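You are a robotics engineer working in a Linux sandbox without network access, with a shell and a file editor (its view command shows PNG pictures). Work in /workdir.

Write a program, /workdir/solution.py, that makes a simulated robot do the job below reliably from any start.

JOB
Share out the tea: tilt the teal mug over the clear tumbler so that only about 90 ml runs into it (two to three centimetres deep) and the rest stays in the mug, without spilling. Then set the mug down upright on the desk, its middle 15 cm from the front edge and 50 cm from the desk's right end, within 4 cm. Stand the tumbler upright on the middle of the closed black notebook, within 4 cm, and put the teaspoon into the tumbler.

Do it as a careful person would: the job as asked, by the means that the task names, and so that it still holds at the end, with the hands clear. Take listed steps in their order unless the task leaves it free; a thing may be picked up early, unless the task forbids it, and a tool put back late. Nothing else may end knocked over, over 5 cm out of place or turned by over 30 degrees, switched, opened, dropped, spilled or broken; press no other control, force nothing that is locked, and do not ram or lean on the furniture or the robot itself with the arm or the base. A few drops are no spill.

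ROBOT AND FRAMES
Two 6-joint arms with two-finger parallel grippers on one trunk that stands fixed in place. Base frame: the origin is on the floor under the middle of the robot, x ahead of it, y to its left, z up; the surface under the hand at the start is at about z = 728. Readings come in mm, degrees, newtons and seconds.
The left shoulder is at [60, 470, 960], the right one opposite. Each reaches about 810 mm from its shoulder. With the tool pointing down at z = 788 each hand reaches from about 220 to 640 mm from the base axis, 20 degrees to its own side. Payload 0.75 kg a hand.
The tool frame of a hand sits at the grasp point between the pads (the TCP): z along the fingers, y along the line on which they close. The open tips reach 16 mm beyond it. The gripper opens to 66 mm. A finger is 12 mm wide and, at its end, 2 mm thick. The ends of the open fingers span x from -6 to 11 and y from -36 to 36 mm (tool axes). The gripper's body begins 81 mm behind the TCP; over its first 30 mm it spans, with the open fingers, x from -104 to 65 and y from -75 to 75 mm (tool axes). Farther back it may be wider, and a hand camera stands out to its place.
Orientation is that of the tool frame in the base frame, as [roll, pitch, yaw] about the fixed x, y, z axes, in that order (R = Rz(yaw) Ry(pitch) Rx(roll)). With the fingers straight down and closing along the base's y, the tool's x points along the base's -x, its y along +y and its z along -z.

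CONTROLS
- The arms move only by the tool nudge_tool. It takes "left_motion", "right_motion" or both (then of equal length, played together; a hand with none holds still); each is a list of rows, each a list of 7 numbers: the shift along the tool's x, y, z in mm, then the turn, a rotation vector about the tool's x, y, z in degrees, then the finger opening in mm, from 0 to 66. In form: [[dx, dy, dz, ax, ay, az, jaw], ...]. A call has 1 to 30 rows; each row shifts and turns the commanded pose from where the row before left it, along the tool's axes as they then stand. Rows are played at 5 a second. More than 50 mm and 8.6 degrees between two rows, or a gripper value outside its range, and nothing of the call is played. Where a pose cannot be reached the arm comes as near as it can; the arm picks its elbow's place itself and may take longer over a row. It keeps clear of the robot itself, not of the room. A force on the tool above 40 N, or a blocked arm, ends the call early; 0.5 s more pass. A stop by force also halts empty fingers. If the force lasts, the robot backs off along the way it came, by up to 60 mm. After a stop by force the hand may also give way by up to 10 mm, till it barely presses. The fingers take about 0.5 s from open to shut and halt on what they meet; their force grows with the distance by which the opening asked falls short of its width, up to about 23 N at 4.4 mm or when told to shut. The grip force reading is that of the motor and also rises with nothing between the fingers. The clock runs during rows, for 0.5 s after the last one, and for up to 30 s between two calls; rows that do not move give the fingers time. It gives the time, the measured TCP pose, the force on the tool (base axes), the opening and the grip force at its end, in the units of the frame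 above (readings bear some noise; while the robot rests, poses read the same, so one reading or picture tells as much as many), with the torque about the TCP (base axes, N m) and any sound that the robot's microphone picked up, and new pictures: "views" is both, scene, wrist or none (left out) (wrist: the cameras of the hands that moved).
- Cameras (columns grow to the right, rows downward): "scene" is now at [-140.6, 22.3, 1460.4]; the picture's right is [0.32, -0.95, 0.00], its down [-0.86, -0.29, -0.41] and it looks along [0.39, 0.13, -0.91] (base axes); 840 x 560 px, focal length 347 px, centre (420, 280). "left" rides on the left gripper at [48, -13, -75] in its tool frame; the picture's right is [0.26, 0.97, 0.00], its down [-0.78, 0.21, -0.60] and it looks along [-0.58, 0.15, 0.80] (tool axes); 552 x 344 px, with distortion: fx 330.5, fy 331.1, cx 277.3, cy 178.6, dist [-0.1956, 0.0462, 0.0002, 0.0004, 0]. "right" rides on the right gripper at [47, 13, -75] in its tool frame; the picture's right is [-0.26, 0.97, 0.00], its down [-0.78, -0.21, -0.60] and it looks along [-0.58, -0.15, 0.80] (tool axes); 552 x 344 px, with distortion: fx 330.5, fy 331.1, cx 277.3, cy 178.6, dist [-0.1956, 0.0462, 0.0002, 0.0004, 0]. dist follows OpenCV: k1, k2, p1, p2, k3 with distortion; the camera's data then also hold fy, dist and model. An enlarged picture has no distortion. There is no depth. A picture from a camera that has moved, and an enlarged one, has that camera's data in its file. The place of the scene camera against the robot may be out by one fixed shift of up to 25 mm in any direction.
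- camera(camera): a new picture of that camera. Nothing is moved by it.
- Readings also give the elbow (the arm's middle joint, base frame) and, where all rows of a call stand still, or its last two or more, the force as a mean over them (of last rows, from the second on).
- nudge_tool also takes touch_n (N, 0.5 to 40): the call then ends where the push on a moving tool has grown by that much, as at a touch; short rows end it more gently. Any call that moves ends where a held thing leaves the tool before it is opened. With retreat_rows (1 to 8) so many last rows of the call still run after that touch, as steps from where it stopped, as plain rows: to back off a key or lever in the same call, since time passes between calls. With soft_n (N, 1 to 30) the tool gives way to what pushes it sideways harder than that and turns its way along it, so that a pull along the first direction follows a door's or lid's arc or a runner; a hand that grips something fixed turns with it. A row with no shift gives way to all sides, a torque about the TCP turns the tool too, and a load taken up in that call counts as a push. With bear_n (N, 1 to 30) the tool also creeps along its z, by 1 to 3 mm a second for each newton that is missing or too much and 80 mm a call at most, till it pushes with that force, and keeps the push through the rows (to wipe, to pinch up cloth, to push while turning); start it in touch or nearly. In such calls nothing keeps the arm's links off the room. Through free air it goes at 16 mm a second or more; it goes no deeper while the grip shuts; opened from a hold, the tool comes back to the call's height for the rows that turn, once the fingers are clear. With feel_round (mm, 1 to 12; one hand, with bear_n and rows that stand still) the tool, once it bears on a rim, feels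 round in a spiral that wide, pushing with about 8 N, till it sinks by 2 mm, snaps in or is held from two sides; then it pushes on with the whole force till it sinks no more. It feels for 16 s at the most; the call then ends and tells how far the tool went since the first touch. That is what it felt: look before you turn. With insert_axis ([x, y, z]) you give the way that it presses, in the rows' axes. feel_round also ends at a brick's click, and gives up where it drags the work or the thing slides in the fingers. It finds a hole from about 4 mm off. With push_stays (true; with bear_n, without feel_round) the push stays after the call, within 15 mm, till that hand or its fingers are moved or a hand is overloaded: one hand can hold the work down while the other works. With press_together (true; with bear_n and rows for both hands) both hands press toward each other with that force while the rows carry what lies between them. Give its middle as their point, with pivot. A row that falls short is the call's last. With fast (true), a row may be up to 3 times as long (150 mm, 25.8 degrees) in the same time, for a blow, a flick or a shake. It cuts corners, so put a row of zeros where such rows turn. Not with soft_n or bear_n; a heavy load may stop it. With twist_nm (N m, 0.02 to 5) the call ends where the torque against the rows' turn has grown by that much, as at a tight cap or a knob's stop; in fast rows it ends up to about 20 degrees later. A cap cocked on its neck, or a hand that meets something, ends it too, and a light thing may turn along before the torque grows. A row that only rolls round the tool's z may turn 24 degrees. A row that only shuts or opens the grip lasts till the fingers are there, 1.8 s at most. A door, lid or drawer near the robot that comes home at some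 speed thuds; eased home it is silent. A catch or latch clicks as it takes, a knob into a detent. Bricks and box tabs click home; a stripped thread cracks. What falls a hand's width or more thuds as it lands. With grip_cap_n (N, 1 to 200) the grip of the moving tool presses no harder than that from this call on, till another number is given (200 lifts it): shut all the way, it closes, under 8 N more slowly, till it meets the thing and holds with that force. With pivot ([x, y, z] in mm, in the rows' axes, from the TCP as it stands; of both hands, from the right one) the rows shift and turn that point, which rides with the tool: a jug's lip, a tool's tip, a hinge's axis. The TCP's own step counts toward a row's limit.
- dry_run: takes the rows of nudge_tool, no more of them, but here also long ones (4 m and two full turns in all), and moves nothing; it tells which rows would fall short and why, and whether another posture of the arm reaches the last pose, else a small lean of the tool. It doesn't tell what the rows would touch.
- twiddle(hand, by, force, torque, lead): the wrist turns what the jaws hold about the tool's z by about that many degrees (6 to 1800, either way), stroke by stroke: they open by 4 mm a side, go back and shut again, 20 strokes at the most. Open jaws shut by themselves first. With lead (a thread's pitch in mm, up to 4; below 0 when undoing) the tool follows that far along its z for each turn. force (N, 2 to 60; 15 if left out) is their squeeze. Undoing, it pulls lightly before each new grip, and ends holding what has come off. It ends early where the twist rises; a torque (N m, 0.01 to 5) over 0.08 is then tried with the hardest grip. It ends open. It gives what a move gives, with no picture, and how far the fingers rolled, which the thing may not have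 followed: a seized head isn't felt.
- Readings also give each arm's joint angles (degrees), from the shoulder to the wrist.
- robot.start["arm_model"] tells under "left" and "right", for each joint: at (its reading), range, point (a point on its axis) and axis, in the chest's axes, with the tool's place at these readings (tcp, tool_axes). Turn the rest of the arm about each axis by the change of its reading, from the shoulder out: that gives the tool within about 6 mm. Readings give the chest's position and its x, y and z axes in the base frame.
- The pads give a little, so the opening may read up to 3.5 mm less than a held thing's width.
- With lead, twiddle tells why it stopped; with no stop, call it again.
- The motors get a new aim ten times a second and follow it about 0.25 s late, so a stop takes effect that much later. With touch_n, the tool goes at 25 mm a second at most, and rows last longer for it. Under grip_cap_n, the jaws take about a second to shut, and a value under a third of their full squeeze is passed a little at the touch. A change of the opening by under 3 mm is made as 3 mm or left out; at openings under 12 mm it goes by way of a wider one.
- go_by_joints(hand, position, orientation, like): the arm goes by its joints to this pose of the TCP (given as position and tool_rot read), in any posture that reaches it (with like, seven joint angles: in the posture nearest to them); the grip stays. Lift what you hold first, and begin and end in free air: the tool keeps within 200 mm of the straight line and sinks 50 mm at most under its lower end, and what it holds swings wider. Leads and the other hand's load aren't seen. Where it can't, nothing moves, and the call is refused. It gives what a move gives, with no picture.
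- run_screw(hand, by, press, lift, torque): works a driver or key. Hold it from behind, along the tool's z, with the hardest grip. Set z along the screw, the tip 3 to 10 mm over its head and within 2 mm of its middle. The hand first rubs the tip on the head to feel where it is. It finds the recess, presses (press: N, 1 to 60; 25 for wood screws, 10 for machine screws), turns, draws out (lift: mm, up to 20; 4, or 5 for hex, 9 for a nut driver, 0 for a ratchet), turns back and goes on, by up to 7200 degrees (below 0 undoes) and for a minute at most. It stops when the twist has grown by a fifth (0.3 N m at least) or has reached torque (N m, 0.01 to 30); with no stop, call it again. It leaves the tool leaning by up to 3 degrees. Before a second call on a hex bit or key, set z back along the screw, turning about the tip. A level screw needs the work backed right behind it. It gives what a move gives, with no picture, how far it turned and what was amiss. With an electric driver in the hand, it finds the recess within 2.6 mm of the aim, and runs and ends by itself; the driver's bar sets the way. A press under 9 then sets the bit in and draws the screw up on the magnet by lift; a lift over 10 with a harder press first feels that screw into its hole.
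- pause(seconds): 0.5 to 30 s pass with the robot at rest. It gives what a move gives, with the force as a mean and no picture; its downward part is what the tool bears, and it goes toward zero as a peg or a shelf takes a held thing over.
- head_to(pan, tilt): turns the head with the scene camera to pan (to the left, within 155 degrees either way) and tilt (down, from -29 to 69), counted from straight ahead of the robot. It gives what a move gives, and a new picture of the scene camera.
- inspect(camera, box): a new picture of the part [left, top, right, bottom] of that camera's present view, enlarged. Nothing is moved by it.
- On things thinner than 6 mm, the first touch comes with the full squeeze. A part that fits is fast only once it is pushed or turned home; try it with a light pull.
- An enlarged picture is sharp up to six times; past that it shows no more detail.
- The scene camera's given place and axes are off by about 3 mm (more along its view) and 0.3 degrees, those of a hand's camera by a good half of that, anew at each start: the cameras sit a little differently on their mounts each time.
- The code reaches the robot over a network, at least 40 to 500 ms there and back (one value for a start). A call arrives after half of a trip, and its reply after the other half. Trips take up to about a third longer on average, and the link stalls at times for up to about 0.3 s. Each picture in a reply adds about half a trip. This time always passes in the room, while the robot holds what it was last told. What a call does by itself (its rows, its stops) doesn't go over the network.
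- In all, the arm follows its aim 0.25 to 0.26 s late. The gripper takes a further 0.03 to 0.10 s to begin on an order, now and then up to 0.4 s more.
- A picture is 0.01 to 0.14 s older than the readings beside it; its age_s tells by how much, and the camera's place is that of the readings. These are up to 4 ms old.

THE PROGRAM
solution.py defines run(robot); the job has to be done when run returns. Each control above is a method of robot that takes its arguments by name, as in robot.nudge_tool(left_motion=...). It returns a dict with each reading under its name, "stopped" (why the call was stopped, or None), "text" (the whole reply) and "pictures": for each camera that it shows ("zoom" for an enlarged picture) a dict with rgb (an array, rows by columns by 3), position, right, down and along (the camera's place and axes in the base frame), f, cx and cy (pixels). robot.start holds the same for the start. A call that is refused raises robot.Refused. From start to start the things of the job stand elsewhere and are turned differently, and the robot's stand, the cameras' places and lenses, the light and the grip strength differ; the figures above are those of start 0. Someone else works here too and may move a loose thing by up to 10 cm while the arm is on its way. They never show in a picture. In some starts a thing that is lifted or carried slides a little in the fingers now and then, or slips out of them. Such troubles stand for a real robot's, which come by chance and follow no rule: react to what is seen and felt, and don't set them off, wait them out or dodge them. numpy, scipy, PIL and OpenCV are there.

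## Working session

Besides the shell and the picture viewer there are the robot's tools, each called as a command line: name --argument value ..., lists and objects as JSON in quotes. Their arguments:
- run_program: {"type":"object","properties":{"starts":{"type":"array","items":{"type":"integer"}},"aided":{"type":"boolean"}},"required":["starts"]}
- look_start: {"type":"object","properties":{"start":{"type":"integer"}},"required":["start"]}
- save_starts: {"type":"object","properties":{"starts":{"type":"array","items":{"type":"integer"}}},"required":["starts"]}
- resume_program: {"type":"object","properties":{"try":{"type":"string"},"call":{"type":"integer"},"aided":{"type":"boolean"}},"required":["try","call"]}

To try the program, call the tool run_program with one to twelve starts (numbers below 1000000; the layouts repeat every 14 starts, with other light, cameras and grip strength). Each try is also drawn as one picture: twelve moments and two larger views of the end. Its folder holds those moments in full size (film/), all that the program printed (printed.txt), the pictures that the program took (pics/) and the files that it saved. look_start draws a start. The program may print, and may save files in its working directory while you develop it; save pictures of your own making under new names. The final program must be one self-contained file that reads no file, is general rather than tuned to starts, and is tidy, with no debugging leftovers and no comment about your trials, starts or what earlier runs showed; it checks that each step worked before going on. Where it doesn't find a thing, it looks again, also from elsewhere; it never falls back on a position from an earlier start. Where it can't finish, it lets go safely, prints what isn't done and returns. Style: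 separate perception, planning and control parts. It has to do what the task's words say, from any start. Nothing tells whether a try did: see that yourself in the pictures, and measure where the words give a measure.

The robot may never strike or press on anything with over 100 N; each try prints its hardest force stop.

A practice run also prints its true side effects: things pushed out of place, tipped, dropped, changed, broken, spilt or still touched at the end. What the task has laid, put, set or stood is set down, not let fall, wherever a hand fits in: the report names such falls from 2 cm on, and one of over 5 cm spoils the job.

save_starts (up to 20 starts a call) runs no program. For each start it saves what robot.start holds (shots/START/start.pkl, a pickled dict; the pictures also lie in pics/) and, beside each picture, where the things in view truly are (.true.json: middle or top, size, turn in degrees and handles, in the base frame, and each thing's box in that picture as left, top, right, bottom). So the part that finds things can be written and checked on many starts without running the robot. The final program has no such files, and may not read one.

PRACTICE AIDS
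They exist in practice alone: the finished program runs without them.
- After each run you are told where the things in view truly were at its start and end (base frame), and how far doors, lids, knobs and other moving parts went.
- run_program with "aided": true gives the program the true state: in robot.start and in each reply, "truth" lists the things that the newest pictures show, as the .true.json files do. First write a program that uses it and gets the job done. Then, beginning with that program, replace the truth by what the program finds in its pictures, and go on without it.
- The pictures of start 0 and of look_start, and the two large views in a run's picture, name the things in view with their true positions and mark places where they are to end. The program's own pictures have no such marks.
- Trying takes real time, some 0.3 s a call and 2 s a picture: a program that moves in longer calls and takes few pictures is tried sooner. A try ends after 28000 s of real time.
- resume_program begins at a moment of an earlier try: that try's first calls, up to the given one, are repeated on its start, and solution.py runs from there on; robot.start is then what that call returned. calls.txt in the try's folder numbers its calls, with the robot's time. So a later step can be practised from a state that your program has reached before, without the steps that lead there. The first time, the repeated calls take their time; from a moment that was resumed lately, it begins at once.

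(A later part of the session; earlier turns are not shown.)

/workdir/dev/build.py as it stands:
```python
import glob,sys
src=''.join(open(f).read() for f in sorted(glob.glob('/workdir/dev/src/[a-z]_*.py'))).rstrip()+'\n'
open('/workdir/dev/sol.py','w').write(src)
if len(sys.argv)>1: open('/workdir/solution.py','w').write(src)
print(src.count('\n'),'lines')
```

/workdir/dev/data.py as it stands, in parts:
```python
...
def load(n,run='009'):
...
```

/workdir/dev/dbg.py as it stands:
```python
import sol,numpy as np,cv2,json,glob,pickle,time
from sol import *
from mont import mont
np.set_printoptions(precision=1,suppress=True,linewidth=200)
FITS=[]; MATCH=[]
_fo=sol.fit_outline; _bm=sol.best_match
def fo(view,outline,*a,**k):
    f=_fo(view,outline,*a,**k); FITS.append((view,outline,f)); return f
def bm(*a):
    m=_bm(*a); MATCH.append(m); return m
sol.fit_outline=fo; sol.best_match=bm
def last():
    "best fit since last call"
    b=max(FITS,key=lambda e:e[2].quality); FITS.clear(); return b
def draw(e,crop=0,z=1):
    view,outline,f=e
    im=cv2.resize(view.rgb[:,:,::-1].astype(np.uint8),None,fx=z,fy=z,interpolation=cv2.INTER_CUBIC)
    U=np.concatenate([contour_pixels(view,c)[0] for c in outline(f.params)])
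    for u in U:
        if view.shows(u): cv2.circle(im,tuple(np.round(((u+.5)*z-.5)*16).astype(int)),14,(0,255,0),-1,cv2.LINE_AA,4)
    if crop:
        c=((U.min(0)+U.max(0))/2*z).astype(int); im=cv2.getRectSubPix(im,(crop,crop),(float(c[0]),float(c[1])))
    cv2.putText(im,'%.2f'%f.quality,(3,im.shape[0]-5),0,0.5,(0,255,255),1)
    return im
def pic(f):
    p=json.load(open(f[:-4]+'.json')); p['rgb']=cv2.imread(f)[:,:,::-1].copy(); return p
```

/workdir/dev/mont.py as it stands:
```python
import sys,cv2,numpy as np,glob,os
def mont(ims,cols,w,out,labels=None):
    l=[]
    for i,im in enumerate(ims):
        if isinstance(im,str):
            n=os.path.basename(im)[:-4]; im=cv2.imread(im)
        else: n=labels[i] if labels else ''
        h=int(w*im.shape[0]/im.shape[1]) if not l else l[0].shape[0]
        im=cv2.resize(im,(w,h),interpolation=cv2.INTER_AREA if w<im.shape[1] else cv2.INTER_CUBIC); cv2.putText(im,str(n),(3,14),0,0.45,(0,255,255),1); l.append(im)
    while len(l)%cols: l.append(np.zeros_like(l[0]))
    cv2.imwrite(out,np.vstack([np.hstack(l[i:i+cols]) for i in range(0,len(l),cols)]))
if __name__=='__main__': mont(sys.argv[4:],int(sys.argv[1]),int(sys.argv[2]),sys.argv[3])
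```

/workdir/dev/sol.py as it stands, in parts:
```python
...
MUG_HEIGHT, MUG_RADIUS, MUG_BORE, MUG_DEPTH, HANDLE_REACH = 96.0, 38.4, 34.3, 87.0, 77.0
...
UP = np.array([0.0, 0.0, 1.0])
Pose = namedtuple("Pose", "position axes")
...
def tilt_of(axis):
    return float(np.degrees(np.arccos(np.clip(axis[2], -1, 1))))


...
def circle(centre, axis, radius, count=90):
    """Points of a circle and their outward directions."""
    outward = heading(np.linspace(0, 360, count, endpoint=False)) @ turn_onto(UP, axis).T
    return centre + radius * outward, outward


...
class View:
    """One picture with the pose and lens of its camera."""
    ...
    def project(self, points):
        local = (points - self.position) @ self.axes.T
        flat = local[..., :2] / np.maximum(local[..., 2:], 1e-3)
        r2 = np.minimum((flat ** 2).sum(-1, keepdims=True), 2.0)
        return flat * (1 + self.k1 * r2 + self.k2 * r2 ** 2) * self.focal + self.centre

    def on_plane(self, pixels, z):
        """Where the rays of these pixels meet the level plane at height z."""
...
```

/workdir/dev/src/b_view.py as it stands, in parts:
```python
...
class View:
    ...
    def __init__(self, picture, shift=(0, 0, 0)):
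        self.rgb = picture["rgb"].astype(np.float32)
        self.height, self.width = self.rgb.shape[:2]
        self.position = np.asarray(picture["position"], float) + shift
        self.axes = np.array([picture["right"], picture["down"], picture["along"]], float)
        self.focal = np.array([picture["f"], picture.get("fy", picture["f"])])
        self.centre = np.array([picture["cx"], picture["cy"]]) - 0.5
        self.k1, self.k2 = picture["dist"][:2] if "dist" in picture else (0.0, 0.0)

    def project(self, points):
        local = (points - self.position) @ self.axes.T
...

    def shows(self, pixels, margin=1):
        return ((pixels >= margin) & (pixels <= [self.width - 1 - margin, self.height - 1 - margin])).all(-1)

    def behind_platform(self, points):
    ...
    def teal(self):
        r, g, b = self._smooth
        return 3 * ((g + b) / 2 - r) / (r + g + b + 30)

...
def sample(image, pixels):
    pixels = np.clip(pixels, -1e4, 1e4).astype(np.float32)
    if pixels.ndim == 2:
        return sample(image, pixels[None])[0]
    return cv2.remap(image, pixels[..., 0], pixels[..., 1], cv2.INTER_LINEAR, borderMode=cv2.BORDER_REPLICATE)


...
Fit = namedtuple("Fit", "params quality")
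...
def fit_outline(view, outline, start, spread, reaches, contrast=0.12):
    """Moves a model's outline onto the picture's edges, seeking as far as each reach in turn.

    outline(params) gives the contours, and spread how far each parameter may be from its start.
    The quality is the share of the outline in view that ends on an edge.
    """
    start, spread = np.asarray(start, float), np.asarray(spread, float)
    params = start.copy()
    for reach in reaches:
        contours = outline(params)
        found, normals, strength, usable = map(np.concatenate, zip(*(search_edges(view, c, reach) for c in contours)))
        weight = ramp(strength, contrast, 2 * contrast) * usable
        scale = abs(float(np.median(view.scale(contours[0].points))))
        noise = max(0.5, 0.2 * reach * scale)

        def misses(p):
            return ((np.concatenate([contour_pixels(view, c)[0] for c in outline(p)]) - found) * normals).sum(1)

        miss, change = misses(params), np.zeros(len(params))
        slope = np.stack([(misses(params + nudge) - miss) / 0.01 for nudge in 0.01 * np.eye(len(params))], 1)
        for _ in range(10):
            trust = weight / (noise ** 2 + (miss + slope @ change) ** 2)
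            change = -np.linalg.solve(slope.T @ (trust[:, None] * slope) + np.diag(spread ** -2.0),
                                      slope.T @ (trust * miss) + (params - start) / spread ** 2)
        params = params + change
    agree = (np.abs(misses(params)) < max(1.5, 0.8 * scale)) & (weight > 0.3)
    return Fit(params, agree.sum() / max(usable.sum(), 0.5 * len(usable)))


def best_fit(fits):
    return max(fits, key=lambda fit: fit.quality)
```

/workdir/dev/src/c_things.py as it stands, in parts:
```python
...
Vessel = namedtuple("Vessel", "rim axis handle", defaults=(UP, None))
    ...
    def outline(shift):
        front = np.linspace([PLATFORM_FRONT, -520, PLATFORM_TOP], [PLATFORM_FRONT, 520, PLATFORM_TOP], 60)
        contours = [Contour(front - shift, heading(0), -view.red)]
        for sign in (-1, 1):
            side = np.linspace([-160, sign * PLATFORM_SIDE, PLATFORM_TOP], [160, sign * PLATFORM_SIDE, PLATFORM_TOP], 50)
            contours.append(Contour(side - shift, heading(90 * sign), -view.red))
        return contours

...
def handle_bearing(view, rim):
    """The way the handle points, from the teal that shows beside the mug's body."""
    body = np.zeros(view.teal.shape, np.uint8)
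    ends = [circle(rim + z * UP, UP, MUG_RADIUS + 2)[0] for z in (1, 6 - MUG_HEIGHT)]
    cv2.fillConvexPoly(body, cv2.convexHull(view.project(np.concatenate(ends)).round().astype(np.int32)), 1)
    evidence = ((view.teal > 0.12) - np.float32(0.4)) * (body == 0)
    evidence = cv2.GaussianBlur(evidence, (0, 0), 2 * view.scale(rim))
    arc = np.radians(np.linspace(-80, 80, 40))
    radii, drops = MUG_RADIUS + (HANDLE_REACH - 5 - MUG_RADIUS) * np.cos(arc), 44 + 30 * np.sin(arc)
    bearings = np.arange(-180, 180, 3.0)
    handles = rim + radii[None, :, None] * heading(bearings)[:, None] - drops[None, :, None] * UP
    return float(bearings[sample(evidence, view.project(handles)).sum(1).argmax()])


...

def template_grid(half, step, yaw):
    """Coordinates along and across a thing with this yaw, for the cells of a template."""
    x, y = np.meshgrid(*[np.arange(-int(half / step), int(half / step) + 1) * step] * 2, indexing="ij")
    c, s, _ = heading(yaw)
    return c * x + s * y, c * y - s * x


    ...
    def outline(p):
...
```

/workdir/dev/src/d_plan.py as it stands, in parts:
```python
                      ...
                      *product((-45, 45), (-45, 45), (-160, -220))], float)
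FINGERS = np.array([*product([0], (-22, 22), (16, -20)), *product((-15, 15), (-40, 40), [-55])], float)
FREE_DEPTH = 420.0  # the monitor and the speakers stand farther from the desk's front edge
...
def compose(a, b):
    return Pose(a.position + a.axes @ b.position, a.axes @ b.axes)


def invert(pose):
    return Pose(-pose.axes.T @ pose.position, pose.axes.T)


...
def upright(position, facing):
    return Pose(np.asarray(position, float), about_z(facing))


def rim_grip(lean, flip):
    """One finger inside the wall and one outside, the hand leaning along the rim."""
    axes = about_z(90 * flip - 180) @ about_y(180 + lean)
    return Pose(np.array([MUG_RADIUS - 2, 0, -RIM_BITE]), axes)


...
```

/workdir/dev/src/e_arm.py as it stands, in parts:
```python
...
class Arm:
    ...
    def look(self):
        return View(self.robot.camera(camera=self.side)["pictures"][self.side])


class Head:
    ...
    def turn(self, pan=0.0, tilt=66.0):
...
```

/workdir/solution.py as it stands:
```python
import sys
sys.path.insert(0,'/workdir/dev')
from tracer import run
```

View /tmp/a.png

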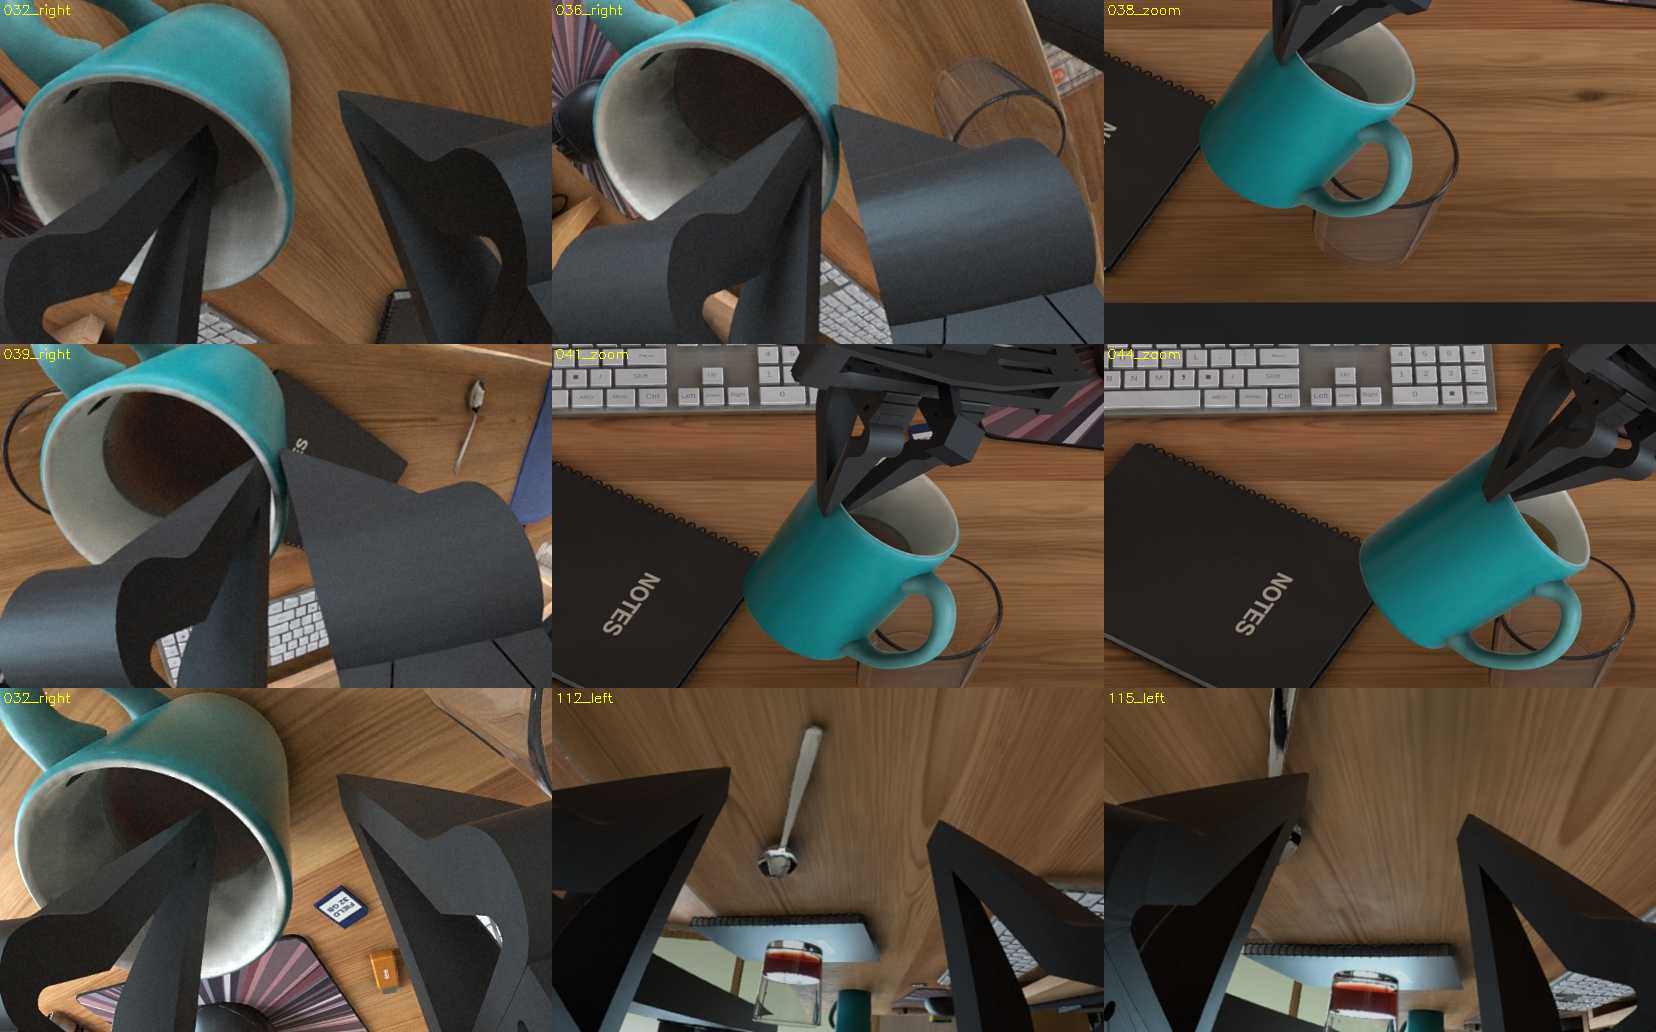

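```bash
cd /workdir/dev; cat >> dbg.py <<'E'
def trace(run):
    d=pickle.load(open(f'/workdir/runs/{run}/trace.pkl','rb')); return {n:(name,r) for n,name,r in d['calls']},d['views']
def reading(C,n,side):
    while side+'_position' not in C[n][1]: n-=1
    r=C[n][1]; return Pose(np.array(r[side+'_position'],float),Rotation.from_euler('xyz',r[side+'_tool_rot'],degrees=True).as_matrix()),r[side+'_width']
def truth(C,n,name):
    while n>0:
        for t in C[n][1].get('truth') or []:
            if t['name']==name: return t
        n-=1
def toolview(C,n,side):
    v=View(C[n][1]['pictures'][side]); t,w=reading(C,n,side)
    v.position=t.axes.T@(v.position-t.position); v.axes=v.axes@t.axes; return v,w
E
cat > t8.py <<'E'
from dbg import *
C,_=trace('014_start0')
v,w=toolview(C,28,'right')
for z in (0,-10,-20,-30): print(z,[v.on_plane(u,z) for u in ((60,232),(425,150),(480,138),(540,190),(5,265))])
ims=[]
for run,n,side in (('014_start0',28,'right'),('014_start0',25,'right'),('013_start0',90,'left'),('013_start0',97,'left')):
    C,_=trace(run); v,w=toolview(C,n,side); im=v.rgb[:,:,::-1].astype(np.uint8).copy()
    for s in (-1,1):
        P=np.array([[-1,0,16],[12,0,16],[-1,3,16],[-6,20,-20],[-6,40,-25],[22,60,-45],[-10,0,-50],[24,0,-50]],float); P[:,1]=s*(P[:,1]+w/2)
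        cv2.polylines(im,[cv2.convexHull(v.project(P).round().astype(np.int32))],True,(0,255,0),1)
    ims.append(im)
cv2.imwrite('/tmp/a.png',np.vstack([np.hstack(ims[:2]),np.hstack(ims[2:])]))
E
python t8.py
```

```text
0 [array([-10.5, -84.9,   0. ]), array([-8.3, 40.5,  0. ]), array([-8.2, 57.2,  0. ]), array([-34.9,  83.1,   0. ]), array([ -22.5, -129.7,    0. ])]
-10 [array([ -2.9, -72.1, -10. ]), array([ -1. ,  36.8, -10. ]), array([ -0.9,  51.2, -10. ]), array([-24.1,  73.7, -10. ]), array([ -13.3, -111. ,  -10. ])]
-20 [array([  4.7, -59.3, -20. ]), array([  6.4,  33.1, -20. ]), array([  6.4,  45.3, -20. ]), array([-13.2,  64.4, -20. ]), array([ -4.1, -92.3, -20. ])]
-30 [array([ 12.3, -46.5, -30. ]), array([ 13.7,  29.4, -30. ]), array([ 13.7,  39.4, -30. ]), array([ -2.4,  55.1, -30. ]), array([  5.1, -73.6, -30. ])]
```

View /tmp/a.png

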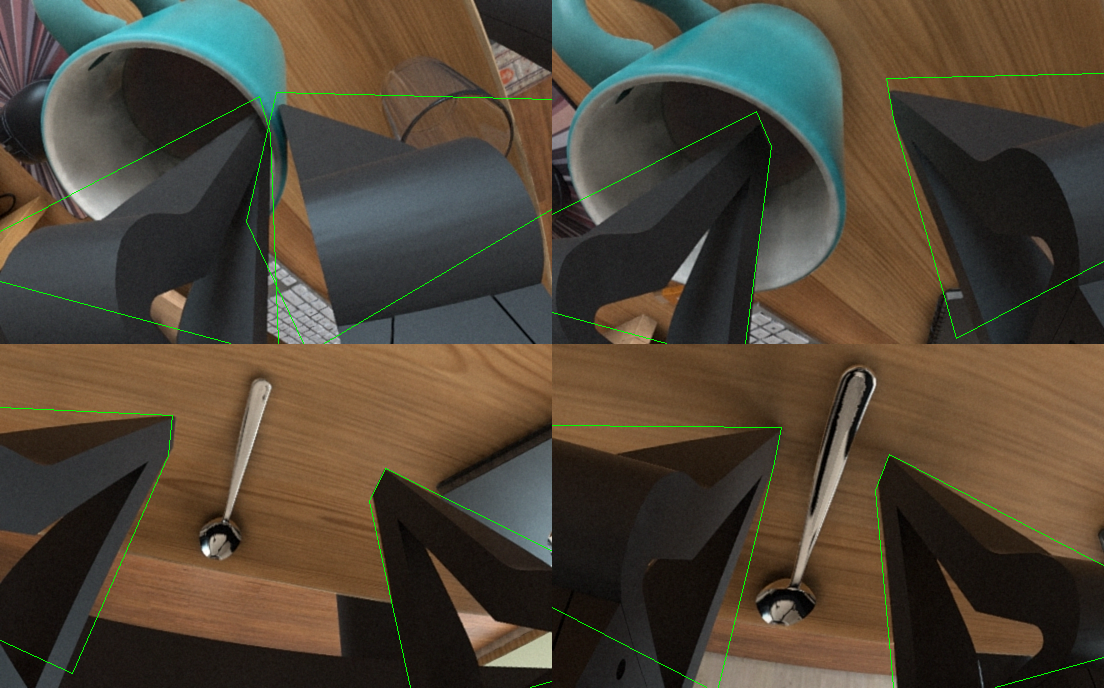

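```bash
cd /workdir/dev; python - <<'E'
p='src/b_view.py'; s=open(p).read()
s=s.replace('''        self.k1, self.k2 = picture["dist"][:2] if "dist" in picture else (0.0, 0.0)
''','''        self.k1, self.k2 = picture["dist"][:2] if "dist" in picture else (0.0, 0.0)
        self.blocked = np.zeros((self.height, self.width), np.uint8)
''')
s=s.replace('''    def shows(self, pixels, margin=1):
        return ((pixels >= margin) & (pixels <= [self.width - 1 - margin, self.height - 1 - margin])).all(-1)
''','''    def silhouette(self, points):
        """The pixels covered by the convex body that these points span."""
        corners = np.clip(self.project(points), -1e4, 1e4).round().astype(np.int32)
        return cv2.fillConvexPoly(np.zeros_like(self.blocked), cv2.convexHull(corners), 1)

    def shows(self, pixels, margin=1):
        inside = ((pixels >= margin) & (pixels <= [self.width - 1 - margin, self.height - 1 - margin])).all(-1)
        return inside & (sample(self.blocked, pixels) == 0)
''')
s=s.replace("return Fit(params, agree.sum() / max(usable.sum(), 0.5 * len(usable)))","return Fit(params, agree.sum() / max(usable.sum(), 0.4 * len(usable)))")
open(p,'w').write(s)
p='src/c_things.py'; s=open(p).read()
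s=s.replace('''    body = np.zeros(view.teal.shape, np.uint8)
    ends = [circle(rim + z * UP, UP, MUG_RADIUS + 2)[0] for z in (1, 6 - MUG_HEIGHT)]
    cv2.fillConvexPoly(body, cv2.convexHull(view.project(np.concatenate(ends)).round().astype(np.int32)), 1)
''','''    body = view.silhouette(np.vstack([circle(rim + z * UP, UP, MUG_RADIUS + 2)[0] for z in (1, 6 - MUG_HEIGHT)]))
''')
s=s.replace('''def template_grid(''','''def find_held_rim(view, gripped, tool, outline):
    """A vessel in the fingers, which may have slid and swung since it was gripped."""
    def pose(p):
        swing = turn(tool.axes @ [p[3], p[4], 0])
        rim = gripped.rim + tool.axes @ [p[0], p[1], 0] - p[2] * gripped.axis
        return tool.position + swing @ (rim - tool.position), swing @ gripped.axis

    fit = best_fit(fit_outline(view, lambda p: outline(view, *pose(p)), [0, 0, slide, 0, swing], [2, 2, 10, 2, 8], [6, 4, 2, 2], contrast=0.08)
                   for slide, swing in product((0, 10, 20, 30), (0, -14, 14)))
    return Vessel(*pose(fit.params)) if fit.quality > 0.45 else None


def template_grid(''')
open(p,'w').write(s)
p='src/e_arm.py'; s=open(p).read()
s=s.replace('''        return View(self.robot.camera(camera=self.side)["pictures"][self.side])
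''','''        """A picture from the hand's camera, with the fingers blocked out."""
        view = View(self.robot.camera(camera=self.side)["pictures"][self.side])
        for sign in (-1, 1):
            finger = (FINGER + [0, self.width / 2, 0]) * [1, sign, 1]
            view.blocked |= view.silhouette(self.tool.position + finger @ self.tool.axes.T)
        return view
''')
open(p,'w').write(s)
p='src/d_plan.py'; s=open(p).read()
s=s.replace('''FINGERS = np.array(''','''FINGER = np.array([[0, 0, 16], [12, 0, 16], [0, 2, 16], [0, 60, -25], [35, 60, -58], [28, 0, -58], [-6, 0, -30]], float)
FINGERS = np.array(''')
open(p,'w').write(s)
E
python build.py; cat >> dbg.py <<'E'
def handview(C,n,side):
    v=View(C[n][1]['pictures'][side]); t,w=reading(C,n,side)
    for sign in (-1,1): v.blocked|=v.silhouette(t.position+((FINGER+[0,w/2,0])*[1,sign,1])@t.axes.T)
    return v,t,w
def drawm(e,**k):
    im=draw(e,**k); c,_=cv2.findContours(e[0].blocked,cv2.RETR_LIST,cv2.CHAIN_APPROX_SIMPLE); cv2.drawContours(im,c,-1,(0,0,255),1); return im
def grid(ims,cols,w=552,out='/tmp/a.png'):
    ims=[cv2.resize(i,(w,int(i.shape[0]*w/i.shape[1])),interpolation=cv2.INTER_AREA) for i in ims]; h=max(i.shape[0] for i in ims)
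    ims=[cv2.copyMakeBorder(i,0,h-i.shape[0],0,0,0) for i in ims]
    while len(ims)%cols: ims.append(ims[0]*0)
    cv2.imwrite(out,np.vstack([np.hstack(ims[i:i+cols]) for i in range(0,len(ims),cols)]))
E
cat > t9.py <<'E'
from dbg import *
import re,sys
ims=[]
for run in sys.argv[1:]:
    C,_=trace(run); L=open(f'../runs/{run}/log.txt').read().split('\n'); gi=None
    for i,l in enumerate(L):
        m=re.search(r'plan_(pour|transfer): (\w+) face (\S+) lean (\S+)',l)
        if m: kind,side,face,lean=m[1],m[2],float(m[3]),float(m[4]); grip=None
        m=re.search(r'\[(\d+)\] [lr] n=3 at',l)
        if l.startswith('  grip'):
            n=int(re.search(r'\[(\d+)\]',L[i-1])[1])
            if grip is None:
                k=n-2; t,_=reading(C,k,side); fr=upright(np.zeros(3),face)
                grip=min((rim_grip(le,f) for le in (0,-15,15,-25,25,-35,35) for f in (1,-1)),key=lambda g:np.linalg.norm(fr.axes@g.axes-t.axes))
            v,t,w=handview(C,n,side); f=compose(t,invert(grip)); g=Vessel(f.position,f.axes[:,2])
            tr=truth(C,n,'mug' if kind=='pour' else 'tumbler')
            for o in ([white_rim,mug_outline] if kind=='pour' else [glass_rim]):
                t0=time.time(); r=find_held_rim(v,g,t,o); e=last()
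                print(run,n,o.__name__,'q %.2f'%e[2].quality,e[2].params,r and (r.rim-47*r.axis,round(tilt_of(r.axis))),'true',tr['centre'],tr['tilt'],'%.1fs'%(time.time()-t0))
            ims.append(drawm(e))
grid(ims,4,414)
E
python t9.py 013_start0 014_start0 014_start1 014_start2 | sed 's/array//'
```

```text
1378 lines
013_start0 28 white_rim q 0.60 [ 3.  -0.9 -3.3 -1.9  0.2] (([ 374.8, -275.2,  895. ]), 2) true [375.0, -290.0, 893.0] 1 0.2s
013_start0 28 mug_outline q 0.74 [ 3.6 -0.8 -3.4 -1.4  0.6] (([ 374.7, -276. ,  895.4]), 2) true [375.0, -290.0, 893.0] 1 0.5s
013_start0 31 white_rim q 0.75 [ 1.8 -1.4  5.8 -1.  -0.4] (([280.3, -74.3, 901.5]), 36) true [264.0, -79.0, 891.0] 35 0.2s
013_start0 31 mug_outline q 0.76 [ 2.4 -0.8  5.2 -1.   0.9] (([278.6, -74.5, 902.3]), 36) true [264.0, -79.0, 891.0] 35 0.4s
013_start0 42 white_rim q 0.47 [ 3.7 -3.1 10.7 -0.1  8.4] (([ 348.8, -271. ,  892.6]), 11) true [344.0, -274.0, 892.0] 3 0.2s
013_start0 42 mug_outline q 0.65 [ 3.6 -0.5  2.4 -0.6  0.5] (([ 354.7, -266.5,  899.2]), 4) true [344.0, -274.0, 892.0] 3 0.4s
013_start0 67 glass_rim q 0.62 [ 6.9  0.  10.8  4.9 14.7] (([ 272.5, -148.3,  826.9]), 16) true [284.0, -143.0, 828.0] 2 0.2s
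013_start0 72 glass_rim q 0.50 [ 4.4 -2.4 20.9 -1.5 14.2] (([384.7,  76.3, 809.8]), 16) true [375.0, 79.0, 830.0] 9 0.2s
014_start0 28 white_rim q 1.00 [ 2.6 -1.9 18.7 -0.3  0.5] (([ 377.9, -276.4,  874.3]), 1) true [378.0, -290.0, 874.0] 1 0.2s
014_start0 28 mug_outline q 0.89 [ 3.3 -0.7 15.  -1.5  0.1] (([ 375.6, -275.8,  877.3]), 2) true [378.0, -290.0, 874.0] 1 0.4s
014_start0 31 white_rim q 0.97 [ 2.9 -2.1 16.5 -1.  -1. ] (([275.6, -84.7, 889.8]), 28) true [260.0, -90.0, 882.0] 27 0.1s
014_start0 31 mug_outline q 0.93 [ 3.4 -1.1 14.8 -1.3 -0.1] (([274.4, -84.7, 891.8]), 29) true [260.0, -90.0, 882.0] 27 0.4s
014_start1 29 white_rim q 0.62 [ 0.3 -0.7 -3.6 -3.3  1.6] (([ 424.4, -314.9,  895.7]), 3) true [427.0, -298.0, 891.0] 3 0.2s
014_start1 29 mug_outline q 0.67 [ 0.2 -2.3 -2.  -1.8  0.6] (([ 421.9, -314.2,  895. ]), 1) true [427.0, -298.0, 891.0] 3 0.5s
014_start1 33 white_rim q 0.59 [-0.5 -2.1 -1.2 -1.6  0.6] (([398.1, -71.7, 912. ]), 39) true [379.0, -75.0, 902.0] 37 0.2s
014_start1 33 mug_outline q 0.75 [ 0.1 -1.8 -1.5 -1.1  1.2] (([397. , -72.1, 912.5]), 38) true [379.0, -75.0, 902.0] 37 0.5s
014_start1 44 white_rim q 0.40 [ 3.1  0.6 -6.  -1.2  5.6] None true [396.0, -323.0, 899.0] 1 0.2s
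014_start1 44 mug_outline q 0.67 [ 0.9 -1.4 -5.5 -0.6  0.5] (([ 407.4, -314. ,  904.1]), 0) true [396.0, -323.0, 899.0] 1 0.5s
014_start1 67 glass_rim q 0.62 [ 3.4 -2.3  1.4 -1.   1.8] (([ 390.3, -135.6,  824.5]), 2) true [394.0, -136.0, 824.0] 3 0.2s
014_start1 72 glass_rim q 0.89 [ 2.6 -3.2  3.4  1.2  1.2] (([342.8,  66.4, 833.1]), 5) true [344.0, 63.0, 831.0] 5 0.2s
014_start2 29 white_rim q 0.81 [ 3.3 -3.7  8.4 -0.9  7. ] (([ 305.9, -220.1,  889. ]), 7) true [306.0, -212.0, 891.0] 2 0.2s
014_start2 29 mug_outline q 0.66 [ 3.6 -0.2 -0.5 -1.3  1.6] (([ 309.6, -224.1,  897.1]), 2) true [306.0, -212.0, 891.0] 2 0.5s
014_start2 33 white_rim q 0.60 [ 2.2 -1.8  3.1 -0.6  1.9] (([293.7,  13.1, 893.3]), 27) true [281.0, 0.0, 887.0] 27 0.3s
014_start2 33 mug_outline q 0.73 [ 2.9 -0.2  0.2 -1.6  1.9] (([292.4,  13.5, 896.3]), 28) true [281.0, 0.0, 887.0] 27 0.3s
014_start2 45 white_rim q 0.50 [ 1.8 -2.8  5.7 -1.4  5.9] (([ 387.8, -280.9,  886.7]), 11) true [382.0, -295.0, 891.0] 10 0.1s
014_start2 45 mug_outline q 0.63 [ 3.   0.5 -3.4 -0.2  1.7] (([ 387.9, -276.4,  895.8]), 9) true [382.0, -295.0, 891.0] 10 0.4s
014_start2 77 glass_rim q 0.89 [ 4.   2.4  7.4 -1.8 -1.9] (([302.5, -56.2, 835.5]), 3) true [314.0, -41.0, 836.0] 7 0.2s
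014_start2 80 glass_rim q 0.90 [ 3.6  2.2  6.6 -0.8 -2.1] (([376.4, 133. , 830.9]), 1) true [383.0, 147.0, 833.0] 8 0.2s
```

View /tmp/a.png

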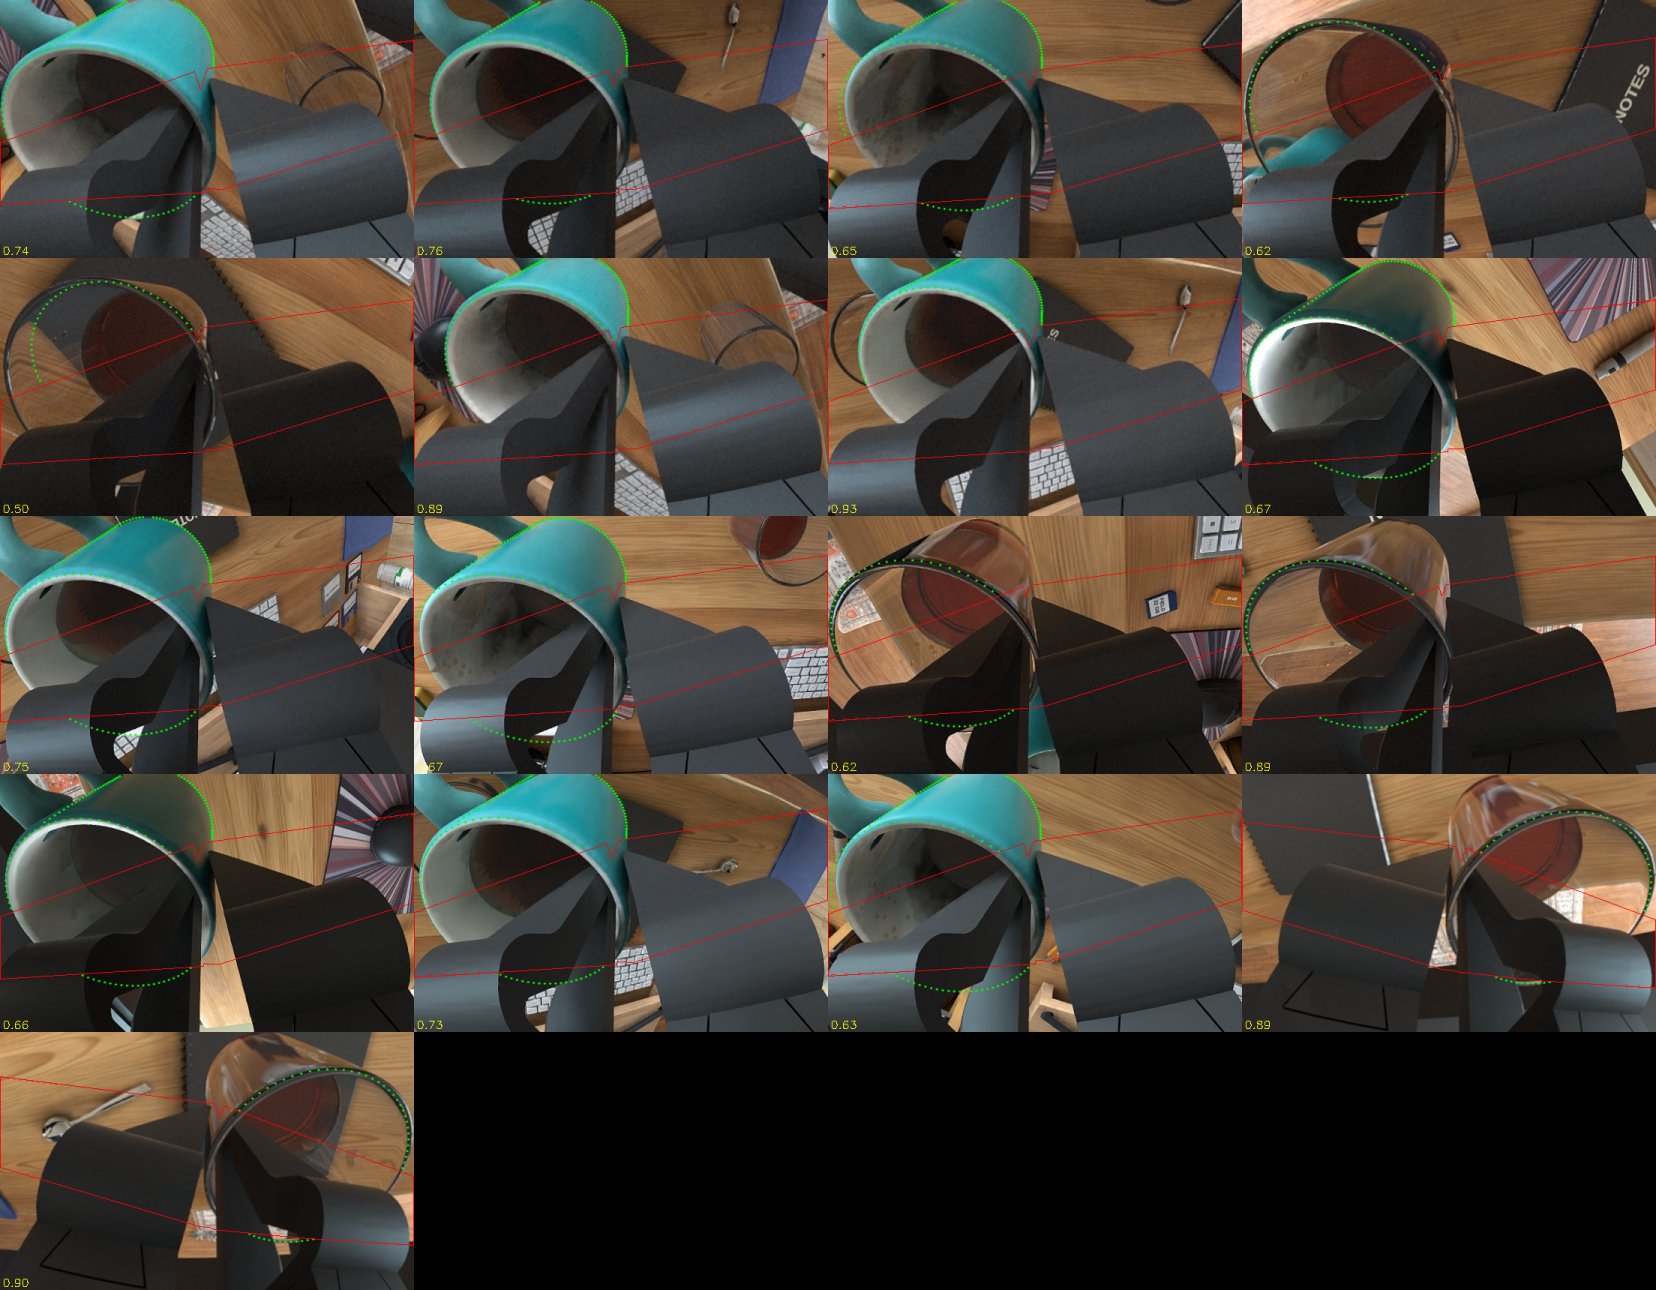

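```bash
cd /workdir/dev; python - <<'E'
p='src/d_plan.py'; s=open(p).read()
s=s.replace("FINGER = np.array([[0, 0, 16], [12, 0, 16], [0, 2, 16], [0, 60, -25], [35, 60, -58], [28, 0, -58], [-6, 0, -30]], float)",
"FINGER = np.array([[0, 0, 16], [12, 0, 16], [5, 50, -20], [0, 110, -10], [26, 0, -45]], float)")
open(p,'w').write(s)
p='src/e_arm.py'; s=open(p).read()
s=s.replace("view.blocked |= view.silhouette(self.tool.position + finger @ self.tool.axes.T)","view.blocked |= np.maximum.accumulate(view.silhouette(self.tool.position + finger @ self.tool.axes.T))")
open(p,'w').write(s)
s=open('dbg.py').read()
s=s.replace("v.blocked|=v.silhouette(t.position+((FINGER+[0,w/2,0])*[1,sign,1])@t.axes.T)","v.blocked|=np.maximum.accumulate(v.silhouette(t.position+((FINGER+[0,w/2,0])*[1,sign,1])@t.axes.T))")
open('dbg.py','w').write(s)
s=open('t9.py').read()
s=s.replace("[white_rim,mug_outline]","[mug_outline]").replace("ims.append(drawm(e))","if kind!='pour': ims.append(drawm(e))").replace("4,414","3,552")
open('t9.py','w').write(s)
E
python build.py; python t9.py 013_start0 014_start0 014_start1 014_start2 | sed 's/array//' | cut -c1-140
```

```text
1378 lines
013_start0 28 mug_outline q 0.92 [ 3.6 -0.9 -3.4 -1.4  0.6] (([ 374.8, -276. ,  895.3]), 2) true [375.0, -290.0, 893.0] 1 0.3s
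013_start0 31 mug_outline q 0.90 [ 2.4 -0.6  5.  -1.   0.9] (([278.7, -74.6, 902.6]), 35) true [264.0, -79.0, 891.0] 35 0.3s
013_start0 42 mug_outline q 0.74 [ 3.8 -0.4  1.8 -0.5  0.2] (([ 354.7, -266.4,  899.8]), 4) true [344.0, -274.0, 892.0] 3 0.3s
013_start0 67 glass_rim q 0.85 [ 3.7  2.6 -3.   1.7  4. ] (([ 283.6, -143. ,  834.9]), 5) true [284.0, -143.0, 828.0] 2 0.1s
013_start0 72 glass_rim q 0.85 [ 4.2  2.8 -1.4  2.7  3. ] (([374.6,  69. , 832.2]), 4) true [375.0, 79.0, 830.0] 9 0.2s
014_start0 28 mug_outline q 0.91 [ 3.2 -0.6 15.1 -1.5  0.2] (([ 375.6, -275.8,  877.2]), 2) true [378.0, -290.0, 874.0] 1 0.5s
014_start0 31 mug_outline q 0.94 [ 3.4 -1.1 14.7 -1.3 -0.2] (([274.4, -84.7, 891.9]), 29) true [260.0, -90.0, 882.0] 27 0.5s
014_start1 29 mug_outline q 0.81 [ 0.2 -2.3 -2.  -1.7  0.7] (([ 421.9, -314.1,  895.1]), 1) true [427.0, -298.0, 891.0] 3 0.5s
014_start1 33 mug_outline q 0.92 [ 0.1 -2.  -1.2 -1.2  1.3] (([396.9, -72. , 912.2]), 39) true [379.0, -75.0, 902.0] 37 0.5s
014_start1 44 mug_outline q 0.84 [ 1.1 -1.3 -6.  -0.6  0.4] (([ 407.3, -313.9,  904.6]), 0) true [396.0, -323.0, 899.0] 1 0.5s
014_start1 67 glass_rim q 0.97 [ 2.7 -0.9 -2.3 -1.8 -1.5] (([ 392.2, -138.3,  827.6]), 2) true [394.0, -136.0, 824.0] 3 0.2s
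014_start1 72 glass_rim q 1.00 [ 2.  -1.9 -0.1  0.3 -0.7] (([341. ,  64.2, 835.6]), 4) true [344.0, 63.0, 831.0] 5 0.2s
014_start2 29 mug_outline q 0.85 [ 3.6 -0.3 -0.3 -1.3  1.6] (([ 309.6, -224.1,  896.8]), 2) true [306.0, -212.0, 891.0] 2 0.5s
014_start2 33 mug_outline q 0.93 [ 2.9 -0.2  0.1 -1.5  1.9] (([292.4,  13.4, 896.4]), 28) true [281.0, 0.0, 887.0] 27 0.5s
014_start2 45 mug_outline q 0.84 [ 3.5  1.5 -6.3  0.5  1.3] (([ 387.4, -275.5,  898.9]), 9) true [382.0, -295.0, 891.0] 10 0.5s
014_start2 77 glass_rim q 0.97 [ 4.   1.5  5.4 -0.6 -1.7] (([303.5, -54.7, 836.7]), 2) true [314.0, -41.0, 836.0] 7 0.2s
014_start2 80 glass_rim q 1.00 [ 3.7  1.2  4.4  0.5 -2.2] (([377.1, 134.8, 832.2]), 1) true [383.0, 147.0, 833.0] 8 0.2s
```

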